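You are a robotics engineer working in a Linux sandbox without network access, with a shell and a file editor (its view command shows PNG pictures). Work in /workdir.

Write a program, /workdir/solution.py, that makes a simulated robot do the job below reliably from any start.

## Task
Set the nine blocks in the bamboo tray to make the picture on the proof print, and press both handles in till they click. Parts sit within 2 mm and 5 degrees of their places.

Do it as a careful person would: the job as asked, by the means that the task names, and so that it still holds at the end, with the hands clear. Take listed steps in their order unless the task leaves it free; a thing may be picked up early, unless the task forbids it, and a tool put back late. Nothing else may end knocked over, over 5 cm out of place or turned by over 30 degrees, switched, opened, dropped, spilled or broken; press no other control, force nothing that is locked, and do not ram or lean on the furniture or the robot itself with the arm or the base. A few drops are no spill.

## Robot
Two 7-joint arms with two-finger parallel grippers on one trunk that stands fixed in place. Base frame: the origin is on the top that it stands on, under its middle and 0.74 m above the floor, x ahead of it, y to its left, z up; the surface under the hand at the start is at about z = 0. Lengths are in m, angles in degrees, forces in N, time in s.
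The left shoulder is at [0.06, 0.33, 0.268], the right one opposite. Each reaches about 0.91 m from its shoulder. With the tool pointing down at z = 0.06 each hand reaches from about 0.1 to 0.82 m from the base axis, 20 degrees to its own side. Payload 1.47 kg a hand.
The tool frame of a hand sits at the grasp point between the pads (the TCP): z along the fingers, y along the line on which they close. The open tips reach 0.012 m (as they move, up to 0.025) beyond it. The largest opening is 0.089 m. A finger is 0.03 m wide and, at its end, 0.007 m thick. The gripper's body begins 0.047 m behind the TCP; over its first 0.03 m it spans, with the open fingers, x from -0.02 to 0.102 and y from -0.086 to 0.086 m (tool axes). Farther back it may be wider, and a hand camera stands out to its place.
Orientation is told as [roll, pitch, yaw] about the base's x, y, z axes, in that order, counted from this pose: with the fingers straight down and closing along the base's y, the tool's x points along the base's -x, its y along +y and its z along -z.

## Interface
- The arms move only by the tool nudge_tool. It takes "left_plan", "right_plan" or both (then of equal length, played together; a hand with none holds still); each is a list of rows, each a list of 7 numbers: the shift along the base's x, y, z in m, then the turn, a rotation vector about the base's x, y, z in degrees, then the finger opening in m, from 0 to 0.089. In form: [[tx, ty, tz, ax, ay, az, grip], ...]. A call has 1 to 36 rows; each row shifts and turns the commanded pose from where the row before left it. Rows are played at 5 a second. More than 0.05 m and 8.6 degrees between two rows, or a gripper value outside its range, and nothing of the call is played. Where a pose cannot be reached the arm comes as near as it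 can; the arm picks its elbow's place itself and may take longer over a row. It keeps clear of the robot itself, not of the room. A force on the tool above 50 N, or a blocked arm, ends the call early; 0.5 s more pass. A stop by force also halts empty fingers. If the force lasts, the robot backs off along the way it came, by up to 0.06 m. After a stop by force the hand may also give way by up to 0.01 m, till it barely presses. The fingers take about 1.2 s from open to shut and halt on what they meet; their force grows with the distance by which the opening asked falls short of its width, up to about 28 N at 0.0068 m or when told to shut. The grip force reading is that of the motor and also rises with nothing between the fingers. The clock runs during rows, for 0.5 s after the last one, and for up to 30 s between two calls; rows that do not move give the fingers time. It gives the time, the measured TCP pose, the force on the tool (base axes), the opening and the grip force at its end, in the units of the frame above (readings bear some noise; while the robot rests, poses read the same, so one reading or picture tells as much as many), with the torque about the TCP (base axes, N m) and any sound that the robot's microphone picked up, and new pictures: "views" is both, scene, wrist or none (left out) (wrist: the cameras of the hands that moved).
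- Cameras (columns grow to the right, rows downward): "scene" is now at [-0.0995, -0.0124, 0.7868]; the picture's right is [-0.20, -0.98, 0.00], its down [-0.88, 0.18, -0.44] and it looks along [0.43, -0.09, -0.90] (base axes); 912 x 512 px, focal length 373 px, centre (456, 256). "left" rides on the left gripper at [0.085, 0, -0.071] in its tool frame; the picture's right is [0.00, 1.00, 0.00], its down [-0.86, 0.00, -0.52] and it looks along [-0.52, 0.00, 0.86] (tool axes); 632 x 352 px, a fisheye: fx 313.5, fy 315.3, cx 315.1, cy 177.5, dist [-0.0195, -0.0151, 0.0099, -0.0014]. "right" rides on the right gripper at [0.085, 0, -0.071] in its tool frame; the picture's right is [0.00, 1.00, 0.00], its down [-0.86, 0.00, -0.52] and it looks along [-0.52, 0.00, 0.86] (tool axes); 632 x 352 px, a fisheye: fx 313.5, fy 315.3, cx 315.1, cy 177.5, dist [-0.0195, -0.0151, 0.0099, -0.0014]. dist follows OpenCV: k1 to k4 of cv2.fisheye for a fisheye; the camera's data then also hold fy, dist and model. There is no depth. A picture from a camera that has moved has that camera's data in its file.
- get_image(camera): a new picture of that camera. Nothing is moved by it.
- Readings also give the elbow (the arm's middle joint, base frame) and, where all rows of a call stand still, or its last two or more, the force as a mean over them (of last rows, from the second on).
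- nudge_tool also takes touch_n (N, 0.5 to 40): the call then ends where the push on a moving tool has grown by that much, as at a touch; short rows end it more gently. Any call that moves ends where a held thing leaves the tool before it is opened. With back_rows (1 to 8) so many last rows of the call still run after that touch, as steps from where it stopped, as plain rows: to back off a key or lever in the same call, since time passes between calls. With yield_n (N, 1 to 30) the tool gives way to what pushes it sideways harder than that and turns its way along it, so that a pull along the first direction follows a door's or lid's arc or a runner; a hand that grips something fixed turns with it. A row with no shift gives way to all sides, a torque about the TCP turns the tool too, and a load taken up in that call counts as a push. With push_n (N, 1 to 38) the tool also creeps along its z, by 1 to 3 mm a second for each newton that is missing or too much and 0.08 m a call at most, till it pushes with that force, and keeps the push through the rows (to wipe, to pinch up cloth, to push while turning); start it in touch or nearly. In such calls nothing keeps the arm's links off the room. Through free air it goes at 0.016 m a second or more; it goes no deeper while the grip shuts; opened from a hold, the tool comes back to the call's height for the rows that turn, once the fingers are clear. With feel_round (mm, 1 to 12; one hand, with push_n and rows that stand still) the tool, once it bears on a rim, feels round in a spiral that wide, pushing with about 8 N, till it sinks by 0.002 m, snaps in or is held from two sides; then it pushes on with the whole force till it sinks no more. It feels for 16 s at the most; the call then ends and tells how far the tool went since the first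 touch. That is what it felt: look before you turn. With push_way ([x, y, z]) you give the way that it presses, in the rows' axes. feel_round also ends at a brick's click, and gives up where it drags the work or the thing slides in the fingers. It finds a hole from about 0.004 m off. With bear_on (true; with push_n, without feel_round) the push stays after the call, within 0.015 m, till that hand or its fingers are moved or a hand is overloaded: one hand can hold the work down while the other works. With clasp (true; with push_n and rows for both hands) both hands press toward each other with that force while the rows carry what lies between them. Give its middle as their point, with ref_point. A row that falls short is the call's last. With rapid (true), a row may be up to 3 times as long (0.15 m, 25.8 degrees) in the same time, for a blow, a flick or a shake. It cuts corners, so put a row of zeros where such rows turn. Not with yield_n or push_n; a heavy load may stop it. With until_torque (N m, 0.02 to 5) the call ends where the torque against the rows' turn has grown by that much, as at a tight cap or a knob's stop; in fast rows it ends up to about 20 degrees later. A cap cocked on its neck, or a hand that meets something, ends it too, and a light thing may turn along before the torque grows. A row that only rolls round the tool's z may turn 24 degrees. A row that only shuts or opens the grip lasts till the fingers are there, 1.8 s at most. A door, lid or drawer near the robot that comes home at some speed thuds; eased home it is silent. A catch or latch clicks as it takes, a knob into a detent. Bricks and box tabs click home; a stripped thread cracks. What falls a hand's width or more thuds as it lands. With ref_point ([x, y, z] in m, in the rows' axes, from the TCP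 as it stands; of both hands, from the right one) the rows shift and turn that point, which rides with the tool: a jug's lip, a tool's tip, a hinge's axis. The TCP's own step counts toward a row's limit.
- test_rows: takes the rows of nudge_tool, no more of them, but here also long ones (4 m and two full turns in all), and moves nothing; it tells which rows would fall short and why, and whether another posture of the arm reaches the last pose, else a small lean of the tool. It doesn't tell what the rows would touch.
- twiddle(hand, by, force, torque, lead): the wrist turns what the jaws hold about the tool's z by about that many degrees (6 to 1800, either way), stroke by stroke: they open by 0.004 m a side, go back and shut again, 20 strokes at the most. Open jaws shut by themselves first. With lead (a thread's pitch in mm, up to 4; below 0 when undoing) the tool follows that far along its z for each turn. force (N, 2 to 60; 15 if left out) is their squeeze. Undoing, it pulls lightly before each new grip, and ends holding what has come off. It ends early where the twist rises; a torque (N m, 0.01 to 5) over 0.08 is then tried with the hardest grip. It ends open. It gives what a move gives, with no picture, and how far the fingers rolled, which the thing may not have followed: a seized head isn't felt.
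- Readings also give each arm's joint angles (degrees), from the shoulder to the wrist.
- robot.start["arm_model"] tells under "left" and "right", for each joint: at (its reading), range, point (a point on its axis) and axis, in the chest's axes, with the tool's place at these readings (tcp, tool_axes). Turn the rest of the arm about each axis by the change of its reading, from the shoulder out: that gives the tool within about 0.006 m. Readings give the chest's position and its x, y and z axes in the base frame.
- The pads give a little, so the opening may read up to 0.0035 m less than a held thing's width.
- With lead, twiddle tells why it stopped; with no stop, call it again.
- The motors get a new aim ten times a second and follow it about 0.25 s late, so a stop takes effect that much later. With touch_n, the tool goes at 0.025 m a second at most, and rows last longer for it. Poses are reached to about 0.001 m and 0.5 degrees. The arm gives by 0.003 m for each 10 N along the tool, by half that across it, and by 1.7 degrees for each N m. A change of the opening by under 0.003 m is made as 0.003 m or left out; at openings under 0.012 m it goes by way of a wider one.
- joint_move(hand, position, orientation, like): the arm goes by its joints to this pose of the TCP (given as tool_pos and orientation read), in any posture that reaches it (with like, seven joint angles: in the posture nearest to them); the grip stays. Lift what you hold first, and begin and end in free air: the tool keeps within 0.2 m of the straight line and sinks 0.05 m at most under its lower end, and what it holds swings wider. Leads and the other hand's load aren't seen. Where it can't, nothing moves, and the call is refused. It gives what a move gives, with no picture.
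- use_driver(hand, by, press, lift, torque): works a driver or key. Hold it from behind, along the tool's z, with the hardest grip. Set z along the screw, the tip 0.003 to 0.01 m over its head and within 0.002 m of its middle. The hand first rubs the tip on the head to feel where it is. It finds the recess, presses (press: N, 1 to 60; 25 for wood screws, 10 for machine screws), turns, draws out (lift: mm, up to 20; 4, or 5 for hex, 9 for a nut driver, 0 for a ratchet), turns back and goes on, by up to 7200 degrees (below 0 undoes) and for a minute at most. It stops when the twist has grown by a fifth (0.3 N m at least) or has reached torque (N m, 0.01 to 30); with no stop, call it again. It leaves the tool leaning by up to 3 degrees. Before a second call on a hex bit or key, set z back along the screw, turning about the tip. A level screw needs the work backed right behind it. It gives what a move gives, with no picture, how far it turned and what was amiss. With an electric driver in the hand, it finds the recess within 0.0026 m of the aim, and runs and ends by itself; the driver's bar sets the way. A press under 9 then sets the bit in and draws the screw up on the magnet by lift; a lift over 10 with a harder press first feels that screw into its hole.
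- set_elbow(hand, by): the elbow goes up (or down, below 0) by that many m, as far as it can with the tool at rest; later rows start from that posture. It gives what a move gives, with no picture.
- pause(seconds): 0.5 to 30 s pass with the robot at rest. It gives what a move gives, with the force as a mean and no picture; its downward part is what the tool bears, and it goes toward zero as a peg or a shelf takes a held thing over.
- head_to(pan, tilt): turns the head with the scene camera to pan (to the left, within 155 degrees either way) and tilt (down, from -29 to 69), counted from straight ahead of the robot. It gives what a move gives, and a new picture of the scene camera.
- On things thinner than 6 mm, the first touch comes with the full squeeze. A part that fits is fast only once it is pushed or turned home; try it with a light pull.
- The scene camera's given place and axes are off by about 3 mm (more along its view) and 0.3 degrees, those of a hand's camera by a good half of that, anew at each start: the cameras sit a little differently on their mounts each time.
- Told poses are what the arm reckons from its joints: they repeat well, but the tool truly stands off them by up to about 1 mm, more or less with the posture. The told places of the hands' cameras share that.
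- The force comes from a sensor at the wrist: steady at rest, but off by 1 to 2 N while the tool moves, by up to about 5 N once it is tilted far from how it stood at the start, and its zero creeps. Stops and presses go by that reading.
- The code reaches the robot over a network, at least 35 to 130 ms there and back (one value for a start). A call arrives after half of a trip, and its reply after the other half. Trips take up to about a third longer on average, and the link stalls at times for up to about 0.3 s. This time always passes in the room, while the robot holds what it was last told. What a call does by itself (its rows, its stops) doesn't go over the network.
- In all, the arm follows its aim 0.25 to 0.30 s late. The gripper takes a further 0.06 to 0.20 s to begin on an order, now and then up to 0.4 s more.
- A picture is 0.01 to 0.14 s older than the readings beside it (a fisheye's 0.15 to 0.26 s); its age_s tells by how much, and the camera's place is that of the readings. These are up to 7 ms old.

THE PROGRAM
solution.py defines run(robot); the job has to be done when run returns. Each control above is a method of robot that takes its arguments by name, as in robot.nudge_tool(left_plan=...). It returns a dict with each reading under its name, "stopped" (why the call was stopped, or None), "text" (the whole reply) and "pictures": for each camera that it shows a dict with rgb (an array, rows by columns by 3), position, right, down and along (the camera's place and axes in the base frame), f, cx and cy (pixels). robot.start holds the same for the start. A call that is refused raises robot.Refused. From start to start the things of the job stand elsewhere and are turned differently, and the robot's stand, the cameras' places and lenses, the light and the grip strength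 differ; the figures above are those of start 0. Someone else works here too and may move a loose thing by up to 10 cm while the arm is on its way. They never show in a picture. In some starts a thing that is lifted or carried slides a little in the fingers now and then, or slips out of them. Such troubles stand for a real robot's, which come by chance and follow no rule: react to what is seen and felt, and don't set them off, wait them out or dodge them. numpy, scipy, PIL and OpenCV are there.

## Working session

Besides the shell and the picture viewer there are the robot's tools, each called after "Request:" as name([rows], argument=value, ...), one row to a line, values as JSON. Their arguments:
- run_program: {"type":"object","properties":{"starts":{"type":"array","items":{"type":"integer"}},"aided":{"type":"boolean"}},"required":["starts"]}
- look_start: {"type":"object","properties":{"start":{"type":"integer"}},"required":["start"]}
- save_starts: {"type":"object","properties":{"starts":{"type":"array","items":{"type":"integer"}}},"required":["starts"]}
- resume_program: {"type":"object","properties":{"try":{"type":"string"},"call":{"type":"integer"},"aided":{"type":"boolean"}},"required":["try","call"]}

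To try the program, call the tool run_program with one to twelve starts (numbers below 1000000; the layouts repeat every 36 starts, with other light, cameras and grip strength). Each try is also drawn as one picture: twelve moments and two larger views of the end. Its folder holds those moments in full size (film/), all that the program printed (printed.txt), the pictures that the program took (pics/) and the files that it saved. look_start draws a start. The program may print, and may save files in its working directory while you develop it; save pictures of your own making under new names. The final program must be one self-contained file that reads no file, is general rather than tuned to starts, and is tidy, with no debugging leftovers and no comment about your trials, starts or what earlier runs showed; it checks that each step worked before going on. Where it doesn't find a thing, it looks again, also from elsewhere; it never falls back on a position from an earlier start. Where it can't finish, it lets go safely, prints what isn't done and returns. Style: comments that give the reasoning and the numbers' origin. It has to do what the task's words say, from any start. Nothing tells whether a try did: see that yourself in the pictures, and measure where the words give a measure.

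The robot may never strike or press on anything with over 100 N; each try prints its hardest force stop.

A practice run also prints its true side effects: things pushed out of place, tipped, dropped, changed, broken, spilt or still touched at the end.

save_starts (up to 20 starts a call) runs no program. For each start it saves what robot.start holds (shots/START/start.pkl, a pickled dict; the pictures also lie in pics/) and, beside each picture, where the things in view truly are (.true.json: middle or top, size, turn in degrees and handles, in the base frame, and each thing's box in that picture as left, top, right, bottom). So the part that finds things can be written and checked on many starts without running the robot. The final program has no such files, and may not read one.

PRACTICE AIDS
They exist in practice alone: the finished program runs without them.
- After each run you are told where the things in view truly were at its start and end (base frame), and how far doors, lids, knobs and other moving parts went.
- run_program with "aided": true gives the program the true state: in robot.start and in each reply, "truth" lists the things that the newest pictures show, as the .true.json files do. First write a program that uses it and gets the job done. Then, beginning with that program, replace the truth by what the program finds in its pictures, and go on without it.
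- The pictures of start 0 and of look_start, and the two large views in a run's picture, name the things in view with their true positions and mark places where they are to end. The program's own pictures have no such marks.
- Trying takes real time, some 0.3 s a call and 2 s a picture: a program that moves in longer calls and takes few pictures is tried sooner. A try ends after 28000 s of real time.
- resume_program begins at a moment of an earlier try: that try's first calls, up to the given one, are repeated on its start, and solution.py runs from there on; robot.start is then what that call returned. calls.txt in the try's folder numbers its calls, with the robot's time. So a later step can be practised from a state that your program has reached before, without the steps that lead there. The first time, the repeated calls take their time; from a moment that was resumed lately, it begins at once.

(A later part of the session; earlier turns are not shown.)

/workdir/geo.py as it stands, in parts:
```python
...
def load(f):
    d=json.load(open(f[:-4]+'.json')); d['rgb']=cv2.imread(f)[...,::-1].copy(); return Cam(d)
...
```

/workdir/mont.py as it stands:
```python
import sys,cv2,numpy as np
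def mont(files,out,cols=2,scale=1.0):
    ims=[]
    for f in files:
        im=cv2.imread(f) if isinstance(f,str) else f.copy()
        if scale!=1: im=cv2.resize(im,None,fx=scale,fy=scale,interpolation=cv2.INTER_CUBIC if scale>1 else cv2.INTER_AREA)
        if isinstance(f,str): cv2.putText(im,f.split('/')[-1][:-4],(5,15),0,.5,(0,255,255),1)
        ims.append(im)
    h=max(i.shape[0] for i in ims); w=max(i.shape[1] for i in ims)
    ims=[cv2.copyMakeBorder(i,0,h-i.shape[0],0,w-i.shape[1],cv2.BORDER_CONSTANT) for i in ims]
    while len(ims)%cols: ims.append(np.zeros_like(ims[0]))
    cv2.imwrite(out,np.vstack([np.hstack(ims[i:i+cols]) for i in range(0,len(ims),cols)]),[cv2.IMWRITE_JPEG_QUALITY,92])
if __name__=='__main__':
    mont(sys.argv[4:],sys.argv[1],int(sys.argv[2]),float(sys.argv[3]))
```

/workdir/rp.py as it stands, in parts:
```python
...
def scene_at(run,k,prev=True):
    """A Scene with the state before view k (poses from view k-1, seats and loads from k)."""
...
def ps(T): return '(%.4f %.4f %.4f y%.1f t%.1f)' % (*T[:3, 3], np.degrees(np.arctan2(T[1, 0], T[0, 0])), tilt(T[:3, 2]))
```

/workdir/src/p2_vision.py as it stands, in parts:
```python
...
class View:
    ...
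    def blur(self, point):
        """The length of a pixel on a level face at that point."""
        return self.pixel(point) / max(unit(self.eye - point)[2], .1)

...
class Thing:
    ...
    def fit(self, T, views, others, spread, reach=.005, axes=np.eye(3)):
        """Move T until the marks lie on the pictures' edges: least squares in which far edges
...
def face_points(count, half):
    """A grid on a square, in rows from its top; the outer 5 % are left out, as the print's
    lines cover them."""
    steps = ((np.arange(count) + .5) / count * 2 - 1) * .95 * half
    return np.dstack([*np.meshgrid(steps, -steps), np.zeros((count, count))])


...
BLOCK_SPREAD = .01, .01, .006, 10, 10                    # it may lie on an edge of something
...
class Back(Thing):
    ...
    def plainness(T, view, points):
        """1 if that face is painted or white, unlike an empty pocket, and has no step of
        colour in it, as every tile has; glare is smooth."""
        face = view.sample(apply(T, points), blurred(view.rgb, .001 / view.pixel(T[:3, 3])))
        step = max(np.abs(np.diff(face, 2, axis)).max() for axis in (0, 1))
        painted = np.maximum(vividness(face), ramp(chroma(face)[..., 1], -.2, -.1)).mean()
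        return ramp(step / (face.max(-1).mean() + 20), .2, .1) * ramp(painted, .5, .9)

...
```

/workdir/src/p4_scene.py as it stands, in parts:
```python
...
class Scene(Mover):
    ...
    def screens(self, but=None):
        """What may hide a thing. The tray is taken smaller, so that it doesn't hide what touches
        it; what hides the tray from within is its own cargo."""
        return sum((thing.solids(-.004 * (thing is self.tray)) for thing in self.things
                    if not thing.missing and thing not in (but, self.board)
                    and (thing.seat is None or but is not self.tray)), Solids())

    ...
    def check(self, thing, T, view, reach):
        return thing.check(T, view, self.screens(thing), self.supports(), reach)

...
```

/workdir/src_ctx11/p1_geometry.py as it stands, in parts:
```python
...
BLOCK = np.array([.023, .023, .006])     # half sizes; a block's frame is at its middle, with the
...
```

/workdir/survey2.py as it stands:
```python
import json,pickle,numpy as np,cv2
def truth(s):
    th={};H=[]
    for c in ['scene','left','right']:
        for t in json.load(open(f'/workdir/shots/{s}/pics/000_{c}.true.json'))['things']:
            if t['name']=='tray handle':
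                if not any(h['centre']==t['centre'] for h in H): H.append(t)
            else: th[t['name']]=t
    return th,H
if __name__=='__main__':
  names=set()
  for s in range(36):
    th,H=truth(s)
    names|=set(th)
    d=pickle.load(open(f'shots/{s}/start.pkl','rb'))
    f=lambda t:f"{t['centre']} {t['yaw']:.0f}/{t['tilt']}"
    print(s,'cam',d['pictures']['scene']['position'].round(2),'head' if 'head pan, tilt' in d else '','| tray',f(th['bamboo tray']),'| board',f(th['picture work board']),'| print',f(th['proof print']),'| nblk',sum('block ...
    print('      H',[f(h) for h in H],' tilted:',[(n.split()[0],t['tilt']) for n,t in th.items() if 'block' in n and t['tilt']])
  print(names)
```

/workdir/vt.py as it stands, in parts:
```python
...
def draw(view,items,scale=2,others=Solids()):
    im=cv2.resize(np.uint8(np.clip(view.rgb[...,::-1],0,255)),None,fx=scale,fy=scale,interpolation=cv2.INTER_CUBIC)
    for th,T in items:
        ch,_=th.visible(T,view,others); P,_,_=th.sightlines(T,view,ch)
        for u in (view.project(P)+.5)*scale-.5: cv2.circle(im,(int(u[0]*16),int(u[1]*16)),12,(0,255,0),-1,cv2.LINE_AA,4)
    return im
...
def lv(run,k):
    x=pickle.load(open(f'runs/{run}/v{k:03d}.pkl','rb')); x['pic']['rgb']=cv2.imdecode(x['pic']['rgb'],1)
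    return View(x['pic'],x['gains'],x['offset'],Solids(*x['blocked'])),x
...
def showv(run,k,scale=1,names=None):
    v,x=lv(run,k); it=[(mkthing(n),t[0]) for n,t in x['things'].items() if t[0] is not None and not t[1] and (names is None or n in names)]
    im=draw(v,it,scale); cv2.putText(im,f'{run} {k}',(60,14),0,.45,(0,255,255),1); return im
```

```bash
cd /workdir && for s in 25 10 17 3; do echo "#### $s"; grep -v 'touch z\|OFF\|in hand' runs/046_start$s/log.txt | sed -n '/STOOD/,$p' | grep 'STOOD\|TROUBLE\|back\|LOST\|REFUSED\|CALL\|print\|ASIDE\|END\|DRAG' | cut -c1-200 | head -42; done
```

```text
#### 25
 204.2 STOOD [('white ', [0.457, -0.027, 0.016], 22)]
 255.6   TROUBLE the proof print could not be read
 260.6 END views 27 real 70 {'proof print could not be read': 1}
#### 10
 177.7 STOOD [('orange', [0.361, 0.372, 0.023], 90)]
 180.3 view 18 call 98 right eye [ 0.21  -0.299  0.471] 7.6s found print(0.5679 0.0247 0.1253 y-94.3 t59.9) found board(0.3429 -0.3273 0.0210 y-89.9 t0.0) found handle 1(0.2027 -0.3115 0.0107 y178.5 t
 293.3 view 35 call 160 right eye [ 0.455 -0.293  0.297] 0.8s LOST blue
 317.3   TROUBLE no clear way for the right arm
 317.3   TROUBLE no clear way for the right arm
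 317.3   TROUBLE no clear way for the right arm
 374.7 view 45 call 197 left eye [0.184 0.103 0.301] 2.1s found back(0.2225 0.2107 0.0367 y126.7 t82.1)err 70.5 -0.3 30.7 yaw -15.3 tilt 0
 374.7 == PICK back
 383.7   TROUBLE the block that does not lie face up is nowhere to be seen
 388.4 view 47 call 205 left eye [0.297 0.125 0.301] 2.0s LOST white
 407.0 view 50 call 214 left eye [0.192 0.172 0.302] 1.6s found back(0.2214 0.2146 0.0348 y65.9 t95.9)err 69.4 3.6 28.8 yaw -76.1 tilt 0
 407.0 == PICK back
 418.5 view 51 call 220 left eye [0.273 0.222 0.224] 1.8s LOST back
 418.5   TROUBLE the block that does not lie face up is nowhere to be seen
 423.9 view 52 call 223 left eye [0.322 0.154 0.301] 3.7s found back(0.2351 0.2130 0.0351 y-93.4 t70.8)err 83.1 2.0 29.1 yaw -55.4 tilt 0
 423.9 == PICK back
 431.9   TROUBLE the right arm has no posture for it
 438.8 view 53 call 231 left eye [0.237 0.209 0.217] 2.2s LOST back
 438.8   TROUBLE the block that does not lie face up is nowhere to be seen
 444.9 view 54 call 234 left eye [0.199 0.099 0.301] 3.5s found back(0.2227 0.2490 0.0345 y73.2 t94.2)err 70.7 38.0 28.5 yaw -68.8 tilt 0
 444.9 == PICK back
 455.0   TROUBLE the block that does not lie face up is nowhere to be seen
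 464.7 view 57 call 247 left eye [0.337 0.244 0.301] 2.0s found back(0.2326 0.2792 0.0350 y-91.7 t70.2)err 80.6 68.2 29.0 yaw -53.7 tilt 0
 464.7 == PICK back
 464.7   TROUBLE the block that does not lie face up is nowhere to be seen
 475.4 view 59 call 253 left eye [0.33  0.216 0.301] 2.6s LOST white
 481.0 view 60 call 256 left eye [0.276 0.107 0.301] 2.5s found white(0.3376 0.2592 0.0191 y111.5 t3.5)err -1.4 -0.8 2.1 yaw 0.5 tilt 0 found back(0.2300 0.2497 0.0354 y-80.6 t80.7)err 78.0 38.7 29.4 
 481.0 == PICK back
 481.0   TROUBLE the block that does not lie face up is nowhere to be seen
 486.5 view 61 call 259 left eye [0.322 0.18  0.301] 2.7s LOST white found back(0.2335 0.2170 0.0365 y-75.4 t70.4)err 81.5 6.0 30.5 yaw -37.4 tilt 0
 486.5 == PICK back
 495.7   TROUBLE the right arm has no posture for it
 516.7   REFUSED 271 left it found no way there; from [-94.6, 42.9, -135.0, 165.2, -155.8, -37.2, 51.4] like [-125.   46. -138.  168. -163.  -35.   52.]
 516.7   TROUBLE joint_move was refused: it found no way there; nothing moved
 524.1   TROUBLE the left arm did not come out as planned
 524.1   REFUSED 273 left it found no way there; from [-142.3, 60.8, -135.8, 171.4, -141.4, -43.2, 19.9] like [-158.   51. -142.  171. -165.  -33.   46.]
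 524.1   TROUBLE joint_move was refused: it found no way there; nothing moved
 527.1   CALL 274 nudge_tool ["left hand out of reach, approached as far as the arm can: row 7 (row 7: the arm would meet the robot's body; short by 0.003 m and 1.0 degrees)"] None [0.1112, 0.1706, 0.
 527.1   TROUBLE the left arm did not come out as planned
 527.1   REFUSED 275 left it found no way there; from [-173.2, 89.7, -131.1, 178.0, -121.2, -68.6, -12.8] like [-166.   57. -142.  172. -155.  -35.   30.]
 527.1   TROUBLE joint_move was refused: it found no way there; nothing moved
 528.1   CALL 276 nudge_tool ["left hand out of reach, approached as far as the arm can: row 1 (row 1: the arm would meet the robot's body; short by 0.004 m and 1.0 degrees)"] None [0.1112, 0.1706, 0.
#### 17
 163.5 STOOD [('yellow', [0.498, 0.343, 0.023], 90)]
 185.0 view 18 call 89 left eye [0.185 0.358 0.447] 4.1s found print(0.5846 -0.0099 0.1239 y-90.8 t60.1)
 247.9 view 27 call 121 left eye [0.429 0.238 0.322] 1.3s LOST yellow
 289.2   TROUBLE no clear way for the right arm
 289.2   TROUBLE no clear way for the right arm
 325.4   TROUBLE no clear way for the right arm
 325.4   TROUBLE no clear way for the right arm
 362.9 view 44 call 186 left eye [0.393 0.373 0.294] 1.5s found back(0.4993 0.3430 0.0233 y139.9 t88.7)err 1.3 -0.0 0.3 yaw 74.9 tilt 90
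 362.9 == PICK back
 370.6   TROUBLE the block that does not lie face up is nowhere to be seen
 376.1 view 46 call 195 left eye [0.61  0.331 0.295] 0.6s found back(0.5004 0.3409 0.0233 y65.3 t90.0)err 2.4 -2.1 0.3 yaw 0.3 tilt 90
 376.1 == PICK back
 385.1   close_on left back (0.4992 0.3413 0.0229 y158.5 t88.9) err 1.2 -1.7 -0.1 yaw -86.5 tilt 90 cost 0 yaw -180 lean 138 at [-0.     0.024 -0.023] open 0.060
 393.6   SET ASIDE back
 682.4 view 77 call 420 left eye [0.414 0.152 0.174] 0.6s LOST purple
1051.2   CALL 685 nudge_tool ['heard: snap'] None [0.258, -0.0884, 0.0872] [0.3075, -0.2022, 0.1364] [-3.4, 3.6, 23.5] [0.7, 0.5, 0.1]
1152.9   TROUBLE the handle 1 is not seen in the fingers
1156.7   SET ASIDE handle 1
1238.0   CALL 805 nudge_tool ['heard: snap'] None [0.3162, 0.2373, 0.133] [0.2631, 0.1285, 0.0871] [0.6, 0.4, 0.1] [-0.1, -1.8, 11.0]
1339.5 END views 125 real 1111 {'no clear way for right arm': 4, 'block that does not lie face u': 1, 'handle is not seen in fingers': 1}
#### 3
 152.6 STOOD []
 154.8 view 17 call 82 right eye [ 0.186 -0.358  0.468] 7.1s found print(0.5964 -0.0303 0.1248 y-89.9 t60.0) found board(0.3112 -0.2891 0.0210 y-90.0 t0.0) found handle 1(0.2573 -0.2409 0.0328 y103.8 
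 247.8   CALL 131 joint_move [] stopped (right hand): the held thing left the tool; the commanded pose is now the measured one [0.2701, 0.3593, 0.3998] [0.4369, -0.0881, 0.1127]
 247.8   TROUBLE the block in row 2, column 1 slipped out of the fingers
 533.4   CALL 357 joint_move [] stopped (left hand): the held thing left the tool; the commanded pose is now the measured one [0.417, 0.157, 0.1268] [0.2699, -0.3596, 0.4]
 533.4   TROUBLE the block in row 1, column 3 slipped out of the fingers
 857.1   CALL 585 nudge_tool ['heard: snap'] None [0.1741, -0.024, 0.0861] [0.3331, 0.0317, 0.0604] [-5.0, 8.0, 23.8] [-1.2, -1.2, 2.4]
 926.8   CALL 636 nudge_tool ['heard: snap'] None [0.2858, 0.0345, 0.1206] [0.3792, 0.0466, 0.0873] [-0.6, -1.5, -0.6] [-1.6, -2.0, 12.9]
1031.2 END views 91 real 839 {'there is no room to lay block ': 3, 'block slipped out of fingers': 2}
```

```bash
cd /workdir && export OMP_NUM_THREADS=1 && tail -12 runs/046_start25/log.txt | cut -c1-160 && python3 -c "
from vt import *
ims=[showv('046_start10',k,1,['back']) for k in (45,52,57)]+[showv('046_start25',k,1,['print']) for k in (2,24,26)]
cv2.imwrite('s.png',np.hstack([np.vstack(ims[:3]),np.vstack(ims[3:])]))"
```

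```text
 204.2 view 19 call 110 right eye [ 0.41  -0.127  0.39 ] 0.6s MOVED 7 teal(0.3308 0.0954 0.0179 y-62.5 t2.0)err 0.8 -0.6 0.9 yaw -1.5 tilt 0
 204.2 STOOD [('white ', [0.457, -0.027, 0.016], 22)]
 206.9 view 20 call 111 left eye [0.209 0.422 0.473] 3.5s
 206.9 view 21 call 111 right eye [ 0.331 -0.301  0.47 ] 6.5s found board(0.3177 -0.4136 0.0210 y-91.9 t0.0) found handle 1(0.2637 -0.2825 0.0177 y174.9 t90.1)e
 224.2 view 22 call 116 left eye [0.209 0.422 0.453] 3.1s
 229.5 view 23 call 119 right eye [ 0.331 -0.3    0.451] 3.8s found handle 2(0.3089 -0.5150 0.0069 y109.6 t90.0)err -0.1 0.0 -0.1 yaw 19.6 tilt 90
 236.7 view 24 call 122 left eye [0.183 0.368 0.453] 2.7s
 242.8 view 25 call 125 right eye [ 0.279 -0.275  0.451] 1.7s
 249.2 view 26 call 128 left eye [0.263 0.447 0.452] 1.7s
 255.6 view 27 call 131 right eye [ 0.355 -0.354  0.45 ] 2.4s found tray(0.2857 -0.1162 0.0270 y-3.1 t0.5)err 1.7 -0.2 1.0 yaw -0.1 tilt 1
 255.6   TROUBLE the proof print could not be read
 260.6 END views 27 real 70 {'proof print could not be read': 1}
```

View /workdir/s.png

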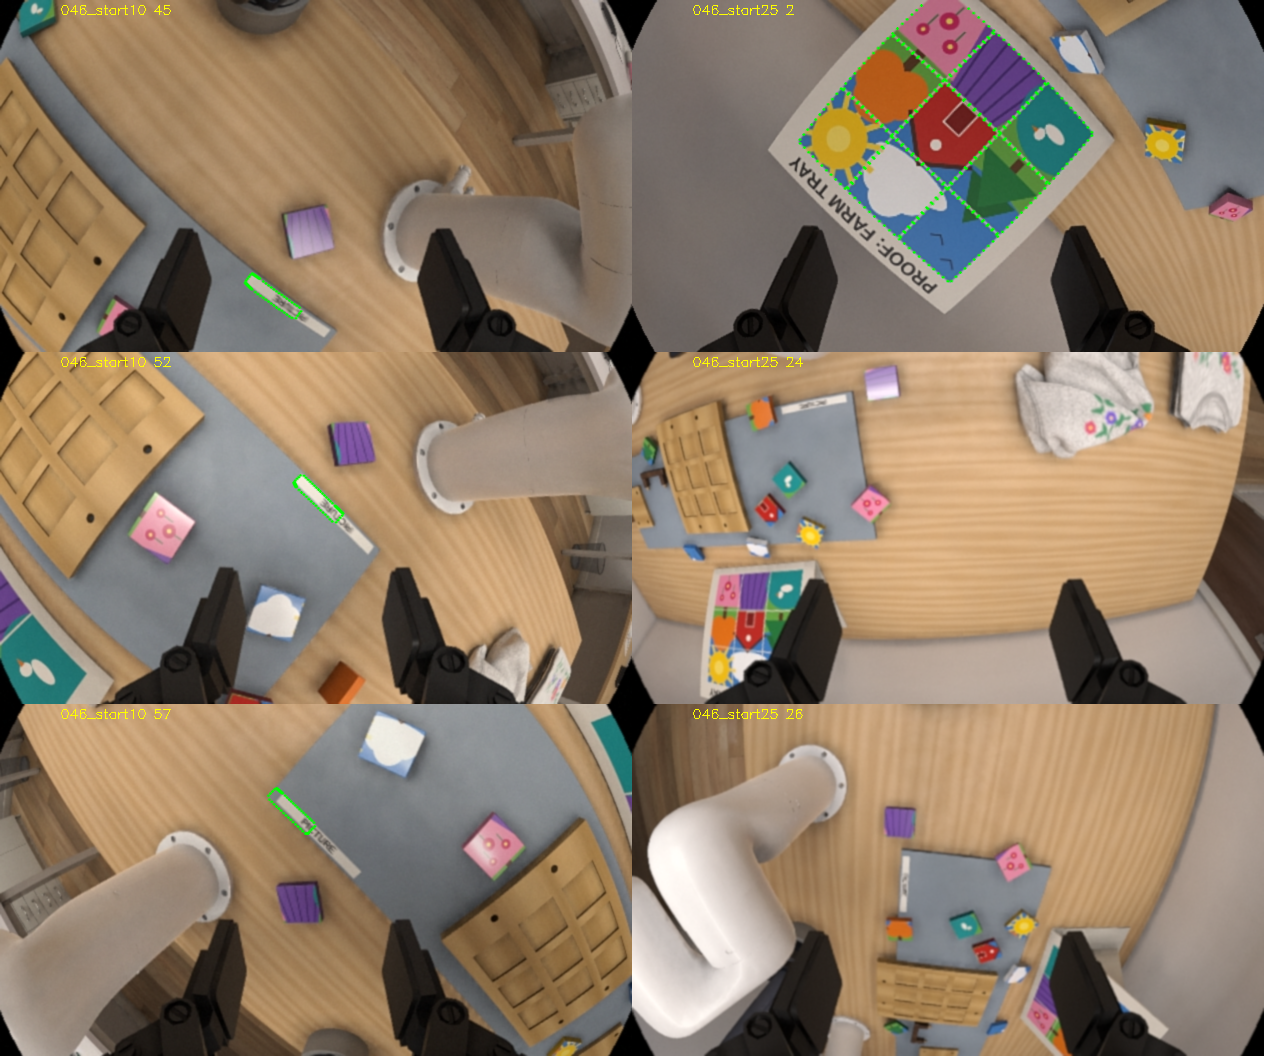

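```bash
cd /workdir && export OMP_NUM_THREADS=1 && grep -v 'touch z\|OFF\|in hand' runs/046_start10/log.txt | awk '$1>527' | grep -v 'view.*s$' | cut -c1-170 | awk 'NR<=14 || /back|TROUBLE/' | cut -c1-150| uniq -f1 -c | head -70; echo; grep -h 'found print' runs/0[34]*/log.txt | awk '{print $3}' | sort | uniq -c; python3 - <<'EOF'
import pickle,glob,numpy as np
P=[pickle.load(open(f,'rb')) for f in glob.glob('shots/*/start.pkl')]
for s in('left','right'):
    a=np.array([p[s+'_tool_pos'] for p in P]); print(s,a.min(0),a.max(0),np.abs([p[s+'_orientation'] for p in P]).max(0))
EOF
```

```text
      1  527.1   CALL 274 nudge_tool ["left hand out of reach, approached as far as the arm can: row 7 (row 7: the arm would meet the robot's body; short by 0
      1  527.1   TROUBLE the left arm did not come out as planned
      1  527.1   REFUSED 275 left it found no way there; from [-173.2, 89.7, -131.1, 178.0, -121.2, -68.6, -12.8] like [-166.   57. -142.  172. -155.  -35.   
      1  527.1   TROUBLE joint_move was refused: it found no way there; nothing moved
      1  528.1   CALL 276 nudge_tool ["left hand out of reach, approached as far as the arm can: row 1 (row 1: the arm would meet the robot's body; short by 0
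      1  528.1   TROUBLE the left arm did not come out as planned
      1  545.9   TROUBLE the right arm has no posture for it
      1  555.9   POSTURE 288 left from [3.0, -14.3, -65.1, 127.4, 164.3, -70.4, 80.5] like [-29.  -2. -86. 138. 164. -61.  84.] got [-23.4, -19.7, -83.5, 140.
      1  560.4   REFUSED 291 left it found no way there; from [-96.7, 23.8, -126.4, 160.2, 164.9, -42.2, 91.4] like [-131.   37. -146.  171.  166.  -33.   94.
      1  560.4   TROUBLE joint_move was refused: it found no way there; nothing moved
      1  569.3 view 62 call 295 left eye [0.081 0.219 0.134] 3.8s found white(0.3376 0.2592 0.0191 y111.5 t3.5)err -1.4 -0.8 2.1 yaw 0.5 tilt 0 LOST back
      1  569.3   TROUBLE the block that does not lie face up is nowhere to be seen
      1  582.7 view 63 call 301 left eye [0.248 0.137 0.301] 1.4s found back(0.2258 0.2142 0.0348 y-107.8 t94.5)err 73.8 3.2 28.8 yaw -69.8 tilt 0
      1  582.7 == PICK back
      5  582.7   TROUBLE no clear way for the left arm
      1  582.7   TROUBLE the hands could not get at the block that does not lie face up
      5  582.7   TROUBLE no clear way for the left arm
      1  582.7   TROUBLE the hands could not get at the block in row 2, column 1
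      5  582.7   TROUBLE no clear way for the left arm
      1  582.7   TROUBLE the hands could not get at the block in row 1, column 3
      5  582.7   TROUBLE no clear way for the left arm
      1  582.7   TROUBLE the hands could not get at the block in row 3, column 1
      5  582.7   TROUBLE no clear way for the left arm
      1  582.7   TROUBLE the hands could not get at the block in row 3, column 3
      1  582.7   TROUBLE no clear way for the left arm
      1  618.0 view 64 call 306 left eye [0.371 0.189 0.224] 1.6s MOVED 206 back(0.3606 0.3691 0.0229 y-152.8 t90.2)err -0.4 -2.9 -0.1 yaw 23.2 tilt 90
      2  630.5   TROUBLE no clear way for the left arm
      1  718.5   TROUBLE the block in row 1, column 1 slipped out of the fingers
      1  829.8   TROUBLE the block in row 1, column 3 does not go in
      1  921.9   TROUBLE the block in row 3, column 1 does not go in
      1 1172.6   TROUBLE the block in row 1, column 1 does not go in
      1 1273.4   TROUBLE the block in row 2, column 1 is nowhere to be seen
      1 1347.2   TROUBLE the block in row 1, column 2 does not go in
      1 1418.8   TROUBLE the block in row 3, column 1 does not go in
      1 1436.5   TROUBLE the block in row 1, column 1 is nowhere to be seen
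      1 1540.7   TROUBLE the block in row 3, column 2 is nowhere to be seen
      1 1540.7   TROUBLE the block in row 1, column 2 is nowhere to be seen
      2 1540.7   TROUBLE the block in row 1, column 1 is nowhere to be seen
      1 1540.7   TROUBLE the block in row 1, column 2 is nowhere to be seen
      2 1540.7   TROUBLE the block in row 2, column 3 is nowhere to be seen
      2 1540.7   TROUBLE the block in row 3, column 2 is nowhere to be seen
      1 1544.6 == PICK back
      1 1565.5   close_on left back (0.3602 0.3701 0.0229 y52.1 t89.8) err -0.8 -1.9 -0.1 yaw 48.1 tilt 90 cost 0 yaw -0 lean 42 at [0.    0.024 0.023] open 0
      1 1573.3   SET ASIDE back
      1 1598.0 view 157 call 1016 left eye [0.373 0.261 0.302] 1.4s found blue(0.4098 0.0163 0.0289 y-88.8 t1.5)err -0.2 -2.7 -0.1 yaw 0.2 tilt 0 found back(0
      1 1598.0 == PICK back
      1 1614.4 view 159 call 1026 left eye [0.35  0.214 0.223] 2.1s found white(0.4109 -0.0422 0.0288 y-89.4 t1.4)err 0.9 -0.2 -0.2 yaw -0.4 tilt 0 LOST back
      1 1614.4   TROUBLE the block that does not lie face up is nowhere to be seen

     12 0
      1 1
      1 17
      2 18
left [0.3402 0.056  0.2548] [0.4996 0.5284 0.3595] [0.2 0.2 0.4]
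right [ 0.3393 -0.2458  0.2517] [0.5375 0.0877 0.3564] [0.2 0.2 0.2]
```

```bash
cd /workdir && export OMP_NUM_THREADS=1 && awk '$1>770 && $1<835' runs/046_start10/log.txt | cut -c1-190; python3 - <<'EOF'
from vt import *
for r,ks in (('046_start10',(0,1,17,18,19)),('046_start17',(0,1,17,18,19))):
    for k in ks:
        v,x=lv(r,k); print(r,k,x['side'],x['offset']*1e3,x['gains'],x['width'])
EOF
```

```text
 779.3 view 75 call 398 right eye [ 0.404 -0.091  0.224] 0.7s found blue(0.4351 -0.2208 0.0177 y176.0 t1.6)err 0.1 0.2 0.7 yaw 1.0 tilt 0
 779.3   in hand change [-0.2  0.2  1.3  0.  -4.7  0. ] err -0.6 -0.4 0.3 yaw 0.2 tilt 3 tray (0.3462 -0.0379 0.0266 y-89.9 t0.1)
 786.5   touch z 0.0562 off [ 1.3  0.2  1.2  0.2 -0.1  0.1] F [-0.9  0.3  0.2] True
 787.6 view 76 call 405 right eye [ 0.404 -0.079  0.166] 0.3s LOST blue
 787.6   in hand change [-0.1 -0.2  0.1 -0.   0.   0.1] err 0.2 -0.3 0.6 yaw 0.1 tilt 1 tray (0.3464 -0.0379 0.0268 y-90.0 t0.1)
 787.6   OFF [ 1.2 -0.5 -0.1 -0.   0.2 -0.1]
 793.1   touch z 0.0540 off [-0.1 -0.3 -2.2  0.1 -0.1  0.1] F [-0.9 -0.3  0.2] True
 794.2 view 77 call 412 right eye [ 0.405 -0.08   0.164] 0.3s
 794.2   in hand change [ 0.2  0.4 -0.7  0.   0.4  0. ] err 0.1 -0.8 0.0 yaw 0.1 tilt 1 tray (0.3461 -0.0379 0.0267 y-90.0 t0.1)
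 794.2   OFF [ 0.1 -0.   2.   0.2  0.2 -0.1]
 799.9   touch z 0.0539 off [-0.1  0.3 -2.2 -0.2 -0.2  0.1] F [-1.2 -0.1  0.3] True
 801.0 view 78 call 419 right eye [ 0.405 -0.08   0.164] 0.5s
 801.0   in hand change [ 0.6 -0.1 -0.2  0.   0.1  0.1] err 0.3 -1.0 -0.0 yaw 0.0 tilt 1 tray (0.3462 -0.0379 0.0267 y-90.0 t0.1)
 801.0   OFF [-0.1  0.1  2.1  0.4  0.2 -0. ]
 806.8   touch z 0.0542 off [ 0.3  0.3 -2.4 -0.1  0.2  0. ] F [-1.3 -0.2  0. ] True
 807.9 view 79 call 426 right eye [ 0.407 -0.081  0.164] 0.4s
 807.9   in hand change [-0.  -0.2 -0.3  0.   0.4  0. ] err -0.4 -1.0 -0.2 yaw 0.0 tilt 1 tray (0.3462 -0.0380 0.0265 y-89.9 t0.1)
 807.9   OFF [-0.3  0.1  1.8  0.4 -0.2  0.1]
 813.5   touch z 0.0542 off [ 0.4  0.5 -1.5 -0.4  0.1 -0. ] F [-1.5 -0.3  0.1] True
 814.6 view 80 call 433 right eye [ 0.407 -0.08   0.164] 0.6s
 814.6   in hand change [ 0.3 -0.2  0.2  0.  -0.2  0. ] err -0.2 -1.5 -0.2 yaw -0.0 tilt 1 tray (0.3463 -0.0381 0.0265 y-90.0 t0.1)
 814.6   OFF [-0.4 -0.6  1.9  0.2 -0.1  0.1]
 820.2   touch z 0.0553 off [ 0.3  0.3 -0.9 -0.1  0.1 -0.1] F [-1.2 -0.1 -0.6] True
 821.3 view 81 call 440 right eye [ 0.406 -0.08   0.166] 0.5s
 821.3   in hand change [ 0.1  0.1 -0.7  0.   0.6  0. ] err -0.3 -1.3 0.3 yaw -0.0 tilt 1 tray (0.3462 -0.0379 0.0269 y-90.0 t0.1)
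 821.3   OFF [ 0.5 -0.6  0.6  0.7 -0.1  0. ]
 827.0   touch z 0.0543 off [ 0.3  0.4 -2.1 -0.   0.2  0. ] F [-1.5 -0.3  0. ] True
 829.8   TROUBLE the block in row 1, column 3 does not go in
 831.0 == PICK teal
046_start10 0 left [ 1.081 -0.371 -5.537] [1.016 1.    0.985] 0.0888
046_start10 1 right [ 1.155 -0.239  0.472] [1.019 1.    0.983] 0.0888
046_start10 17 left [-0.633 -0.631 -5.427] [1.021 1.    0.967] 0.0888
046_start10 18 right [ 0.91  -0.291  0.52 ] [1.012 1.    0.984] 0.0888
046_start10 19 left [-0.633 -0.631 -5.427] [1.021 1.    0.967] 0.0888
046_start17 0 left [-1.327 -0.635  2.201] [1.029 1.    1.001] 0.0888
046_start17 1 right [ 0.467  0.383 -1.127] [1.035 1.    0.995] 0.0888
046_start17 17 right [ 0.97   0.334 -0.854] [1.04  1.    0.988] 0.0888
046_start17 18 left [-1.365 -0.877  2.411] [1.028 1.    1.   ] 0.0888
046_start17 19 left [-1.365 -0.877  2.411] [1.028 1.    1.   ] 0.0888
```

```bash
cd /workdir && awk '$1>745 && $1<779.4' runs/046_start10/log.txt | cut -c1-190; awk '$1>830' runs/046_start10/log.txt | grep 'close_on\|touch z\|SEAT\|go in' | cut -c1-150 | head -60; grep -c 'does not go in' runs/0[234]*/log.txt | grep -v ':0'
```

```text
 754.5 view 73 call 383 right eye [ 0.352 -0.199  0.218] 1.0s
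 758.6 view 74 call 386 right eye [ 0.313 -0.224  0.172] 1.0s
 758.6   close_on right yellow (0.2889 -0.2393 0.0177 y-149.7 t1.5) err -1.1 -0.3 0.7 yaw -0.7 tilt 0 cost 0 yaw -90 lean 42 at [-0.024  0.     0.023] open 0.060
 779.3 view 75 call 398 right eye [ 0.404 -0.091  0.224] 0.7s found blue(0.4351 -0.2208 0.0177 y176.0 t1.6)err 0.1 0.2 0.7 yaw 1.0 tilt 0
 779.3   in hand change [-0.2  0.2  1.3  0.  -4.7  0. ] err -0.6 -0.4 0.3 yaw 0.2 tilt 3 tray (0.3462 -0.0379 0.0266 y-89.9 t0.1)
 843.2   close_on right teal (0.1940 -0.1870 0.0124 y67.4 t12.1) err 1.0 -1.0 0.4 yaw -1.6 tilt 12 cost 0 yaw 180 lean 42 at [-0.    -0.024  0.023] op
 870.6   touch z 0.0669 off [-0.1 -0.2  1.1 -0.  -0.1 -0.2] F [-1.5  0.  -0.1] True
 878.3   touch z 0.0682 off [-0.  -0.1  1.5 -0.1 -0.   0.2] F [-1.5  0.5  0. ] True
 886.1   touch z 0.0681 off [-0.4  0.1  1.2 -0.1 -0.1  0.1] F [-1.6 -0.3 -0.2] True
 894.6   touch z 0.0649 off [-0.1 -0.1 -1.6 -0.2  0.5  0. ] F [-1.8  0.1 -0.1] True
 902.3   touch z 0.0672 off [-0.1 -0.8  1.5  0.2 -0.1  0. ] F [-1.1  0.1 -0.1] True
 910.1   touch z 0.0683 off [-0.2  0.6  1.7 -0.4 -0.  -0. ] F [-1.2  0.  -0.4] True
 918.6   touch z 0.0645 off [-1.1  0.  -2.3 -0.1  0.2 -0. ] F [-1.7 -0.1 -0.4] True
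 921.9   TROUBLE the block in row 3, column 1 does not go in
 940.1   close_on left pink (0.3464 0.1259 0.0187 y-173.6 t3.7) err -1.6 -2.1 1.7 yaw -0.6 tilt 0 cost 0 yaw 180 lean 42 at [0.    0.024 0.023] open 0
 970.9   touch z 0.0574 off [ 0.  -0.7 -0.1  0.3  0.1 -0.2] F [-1.7  0.6  0.1] True
 977.4   touch z 0.0562 off [ 0.2  0.5 -1.4  0.3 -0.   0.3] F [-1.5  0.3  0.6] True
 984.2   touch z 0.0541 off [-0.  -0.1 -1.8 -0.1  0.3 -0. ] F [-1.   0.2  0. ] True
 987.2   SEAT pink err 0.3 -1.5 -1.3 yaw 0.1 tilt 0
1005.3   close_on left white (0.3421 0.2441 0.0173 y90.2 t0.7) err 0.1 -1.9 0.3 yaw 0.2 tilt 0 cost 0 yaw 180 lean 42 at [-0.    -0.024  0.023] open 0
1032.5   touch z 0.0575 off [-0.1  0.   0.2  0.   0.1 -0.2] F [-0.2  2.8  1.2] True
1039.3   touch z 0.0556 off [ 0.1 -0.6 -1.8 -0.2  0.   0.3] F [0.1 2.4 0.7] True
1047.4   touch z 0.0548 off [-0.6 -0.4 -0.4 -0.5 -0.1  0.2] F [-0.1  2.7  2.2] True
1050.7   SEAT white err -30.1 -0.9 -4.7 yaw 1.0 tilt 0
1067.5   UNSEAT white 
1101.8   close_on right blue (0.3680 -0.2169 0.0174 y177.7 t0.4) err -0.0 -0.9 0.4 yaw 0.7 tilt 0 cost 0 yaw 90 lean 42 at [-0.024  0.     0.023] open
1128.3   touch z 0.0568 off [-0.1  0.1 -0.2 -0.3  0.2  0.2] F [-1.2 -0.6 -0.1] True
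1134.9   touch z 0.0581 off [ 0.2  0.4  1.2 -0.3 -0.3  0.1] F [-1.1 -0.3 -0.2] True
1141.4   touch z 0.0587 off [ 0.3  0.9  1.8 -0.1 -0.   0. ] F [-1.1  0.4  0. ] True
1148.6   touch z 0.0545 off [-0.3  0.6 -1.6 -0.2 -0.1 -0.3] F [-1.1 -0.4  0.4] True
1155.6   touch z 0.0560 off [ 0.9  0.2  1.1  0.1  0.1 -0.2] F [-1.2 -0.3  0.3] True
1162.5   touch z 0.0565 off [ 0.1  0.6 -0.  -0.2 -0.   0.2] F [-0.7 -0.2  0. ] True
1169.3   touch z 0.0581 off [ 0.8 -0.2  1.4  0.3  0.1 -0.2] F [-1.  -0.2  0.5] True
1172.6   TROUBLE the block in row 1, column 1 does not go in
1189.4   close_on right yellow (0.4073 -0.0968 0.0294 y-90.3 t2.4) err 0.3 0.2 0.4 yaw -0.3 tilt 0 cost 0 yaw 90 lean 42 at [0.024 0.    0.023] open 0
1207.4   touch z 0.0591 off [ 0.1  0.1 -0.7  0.  -0.3 -0. ] F [-0.4 -0.2 -0.7] True
1214.3   touch z 0.0584 off [ 0.5  0.8 -0.7 -0.3  0.1 -0. ] F [-0.8 -0.2 -1.4] True
1221.1   touch z 0.0570 off [-0.2 -0.2 -1.1 -0.3 -0.3  0. ] F [-0.3 -0.1 -0.6] True
1228.1   touch z 0.0562 off [-0.2  0.2 -2.5 -0.1 -0.1 -0.1] F [-0.5 -0.2 -1.1] True
1230.9   SEAT yellow err 0.2 -1.0 -0.4 yaw -0.2 tilt 0
1285.7   close_on right white (0.4361 -0.0397 0.0337 y-91.2 t4.1) err 0.1 -0.7 0.7 yaw -0.2 tilt 0 cost 0 yaw 90 lean 42 at [0.024 0.    0.023] open 0
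1303.8   touch z 0.0548 off [-0.4 -0.2  0.9  0.3  0.1 -0. ] F [ 0.3 -0.1 -0.8] True
1310.9   touch z 0.0549 off [ 0.8  0.1  0.1  0.5  0.  -0. ] F [ 0.1 -0.2 -0.7] True
1317.2   touch z 0.0537 off [-0.1 -0.2  2.   0.3  0.3 -0.1] F [ 0.1  0.  -0.5] True
1324.5   touch z 0.0539 off [ 0.4 -0.3 -1.3 -0.  -0.   0.2] F [ 0.3  0.2 -0.1] True
1331.2   touch z 0.0537 off [-0.4  0.2  0.2  0.  -0.  -0.1] F [ 0.1 -0.3 -0.8] True
1338.2   touch z 0.0543 off [ 0.  -0.  -0.6 -0.2 -0.3  0. ] F [ 0.4  0.  -1.1] True
1344.6   touch z 0.0540 off [-0.   0.2  0.8 -0.4 -0.1  0. ] F [ 0.2  0.3 -0.3] True
1347.2   TROUBLE the block in row 1, column 2 does not go in
1357.0   close_on right teal (0.2868 0.0221 0.0299 y-90.0 t3.1) err -0.2 -0.9 0.9 yaw -0.0 tilt 0 cost 0 yaw 90 lean 42 at [0.024 0.    0.023] open 0.
1375.8   touch z 0.0585 off [ 0.6  0.1  0.8  0.1 -0.2  0.1] F [ 0.  -0.4 -0.9] True
1382.6   touch z 0.0564 off [ 0.2  0.3 -1.5 -0.  -0.1 -0. ] F [ 0.1 -0.1 -1. ] True
1389.3   touch z 0.0578 off [ 0.1  0.1 -0.8  0.1  0.1 -0.1] F [-0.1 -0.3 -1.1] True
1395.5   touch z 0.0596 off [-0.3  0.1  0.6  0.3 -0.3  0.2] F [ 0.  -0.6 -1. ] True
1402.3   touch z 0.0566 off [-0.2 -0.1 -1.5 -0.1  0.  -0. ] F [ 0.3 -0.1 -0.3] True
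1408.9   touch z 0.0576 off [-0.5 -0.1 -0.9  0.  -0.4  0. ] F [-0.2 -0.3 -1.1] True
1415.8   touch z 0.0567 off [ 0.3  0.5 -2.4 -0.  -0.1  0.1] F [ 0.1 -0.1 -0.8] True
1418.8   TROUBLE the block in row 3, column 1 does not go in
1455.5   close_on left teal (0.2869 0.0168 0.0283 y-89.8 t0.9) err 0.9 -1.2 -0.7 yaw 0.2 tilt 0 cost 0 yaw 180 lean 42 at [0.    0.024 0.023] open 0.0
1476.8   touch z 0.0592 off [ 0.4  0.3 -1.6  0.1 -0.3 -0.3] F [-1.9 -0.2  0.4] True
1483.8   touch z 0.0560 off [-0.1  0.2 -3.2 -0.  -0.   0.1] F [-2.2 -0.7 -0.3] True
1486.4   SEAT teal err -0.1 -2.2 -1.1 yaw 0.2 tilt 0
1505.0   close_on right green (0.2590 -0.3003 0.0181 y-95.5 t3.0) err 0.0 -0.3 1.1 yaw 0.5 tilt 0 cost 0 yaw 180 lean 42 at [0.    0.024 0.023] open 0
1527.0   touch z 0.0584 off [ 0.  -0.5  0.6  0.   0.1 -0.1] F [ 0.6 -0.6 -0.8] True
1534.4   touch z 0.0559 off [-0.3  0.2 -2.1  0.2 -0.2  0.1] F [ 0.8 -0.5 -1. ] True
runs/020_start1/log.txt:2
runs/020_start6/log.txt:2
runs/021_start10/log.txt:2
runs/021_start13/log.txt:2
runs/021_start34/log.txt:2
runs/021_start8/log.txt:2
runs/027_start33/log.txt:3
runs/027_start35/log.txt:2
runs/029_start61/log.txt:2
runs/046_start10/log.txt:5
```

```bash
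cd /workdir && export OMP_NUM_THREADS=1 && grep 'view 15[789] \|view 156' runs/046_start10/log.txt | cut -c1-330; cat > t_y.py <<'EOF'
from rp import *
ims=[]
for run,k in (('046_start17',45),('046_start17',47),('046_start10',158),('046_start10',159)):
    s,v,x,N=scene_at(run,k,True); b=s.back
    if b.pose is None: b.pose=lv(run,k-1)[1]['things']['back'][0]
    U,q,sh=s.check(b,b.pose,v,.004); _,sup,_=b.fit(U,[v],s.screens(b),(*BLOCK_SPREAD,15),.004)
    print(run,k,ps(b.pose),ps(U),'q %.2f shown %.2f sup %.2f'%(q,sh,sup), b.plainness(U,v,face_points(14,.02)+BLOCK[2]*Z), v.blur(U[:3,3]))
    ims.append(draw(v,[(b,U)],1))
cv2.imwrite('s.png',np.vstack([np.hstack(ims[:2]),np.hstack(ims[2:])]))
EOF
python3 t_y.py
```

```text
1565.5 view 156 call 1000 left eye [0.362 0.328 0.182] 0.2s
1598.0 view 157 call 1016 left eye [0.373 0.261 0.302] 1.4s found blue(0.4098 0.0163 0.0289 y-88.8 t1.5)err -0.2 -2.7 -0.1 yaw 0.2 tilt 0 found back(0.2912 0.1809 0.0172 y-60.2 t0.5)err 0.2 -2.1 0.2 yaw -0.2 tilt 180
1603.3 view 158 call 1020 left eye [0.328 0.118 0.223] 0.9s
1614.4 view 159 call 1026 left eye [0.35  0.214 0.223] 2.1s found white(0.4109 -0.0422 0.0288 y-89.4 t1.4)err 0.9 -0.2 -0.2 yaw -0.4 tilt 0 LOST back
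046_start17 45 (0.4993 0.3430 0.0233 y155.2 t88.7) (0.5010 0.3454 0.0234 y156.3 t91.6) q 0.00 shown 1.00 sup 0.92 1.0 0.001915206694250184
046_start17 47 (0.5004 0.3409 0.0233 y154.2 t90.0) (0.4996 0.3414 0.0232 y154.4 t87.1) q 0.88 shown 1.00 sup 0.88 0.064849675 0.0007407448624288492
046_start10 158 (0.2912 0.1809 0.0172 y-60.2 t0.5) (0.2912 0.1809 0.0230 y-61.6 t13.6) q 0.52 shown 1.00 sup 0.59 0.8686976 0.0007238315239028205
046_start10 159 (0.2909 0.1808 0.0172 y29.8 t0.5) (0.2924 0.1820 0.0229 y28.6 t13.0) q 0.64 shown 1.00 sup 0.63 1.0 0.0007079516885305841
```

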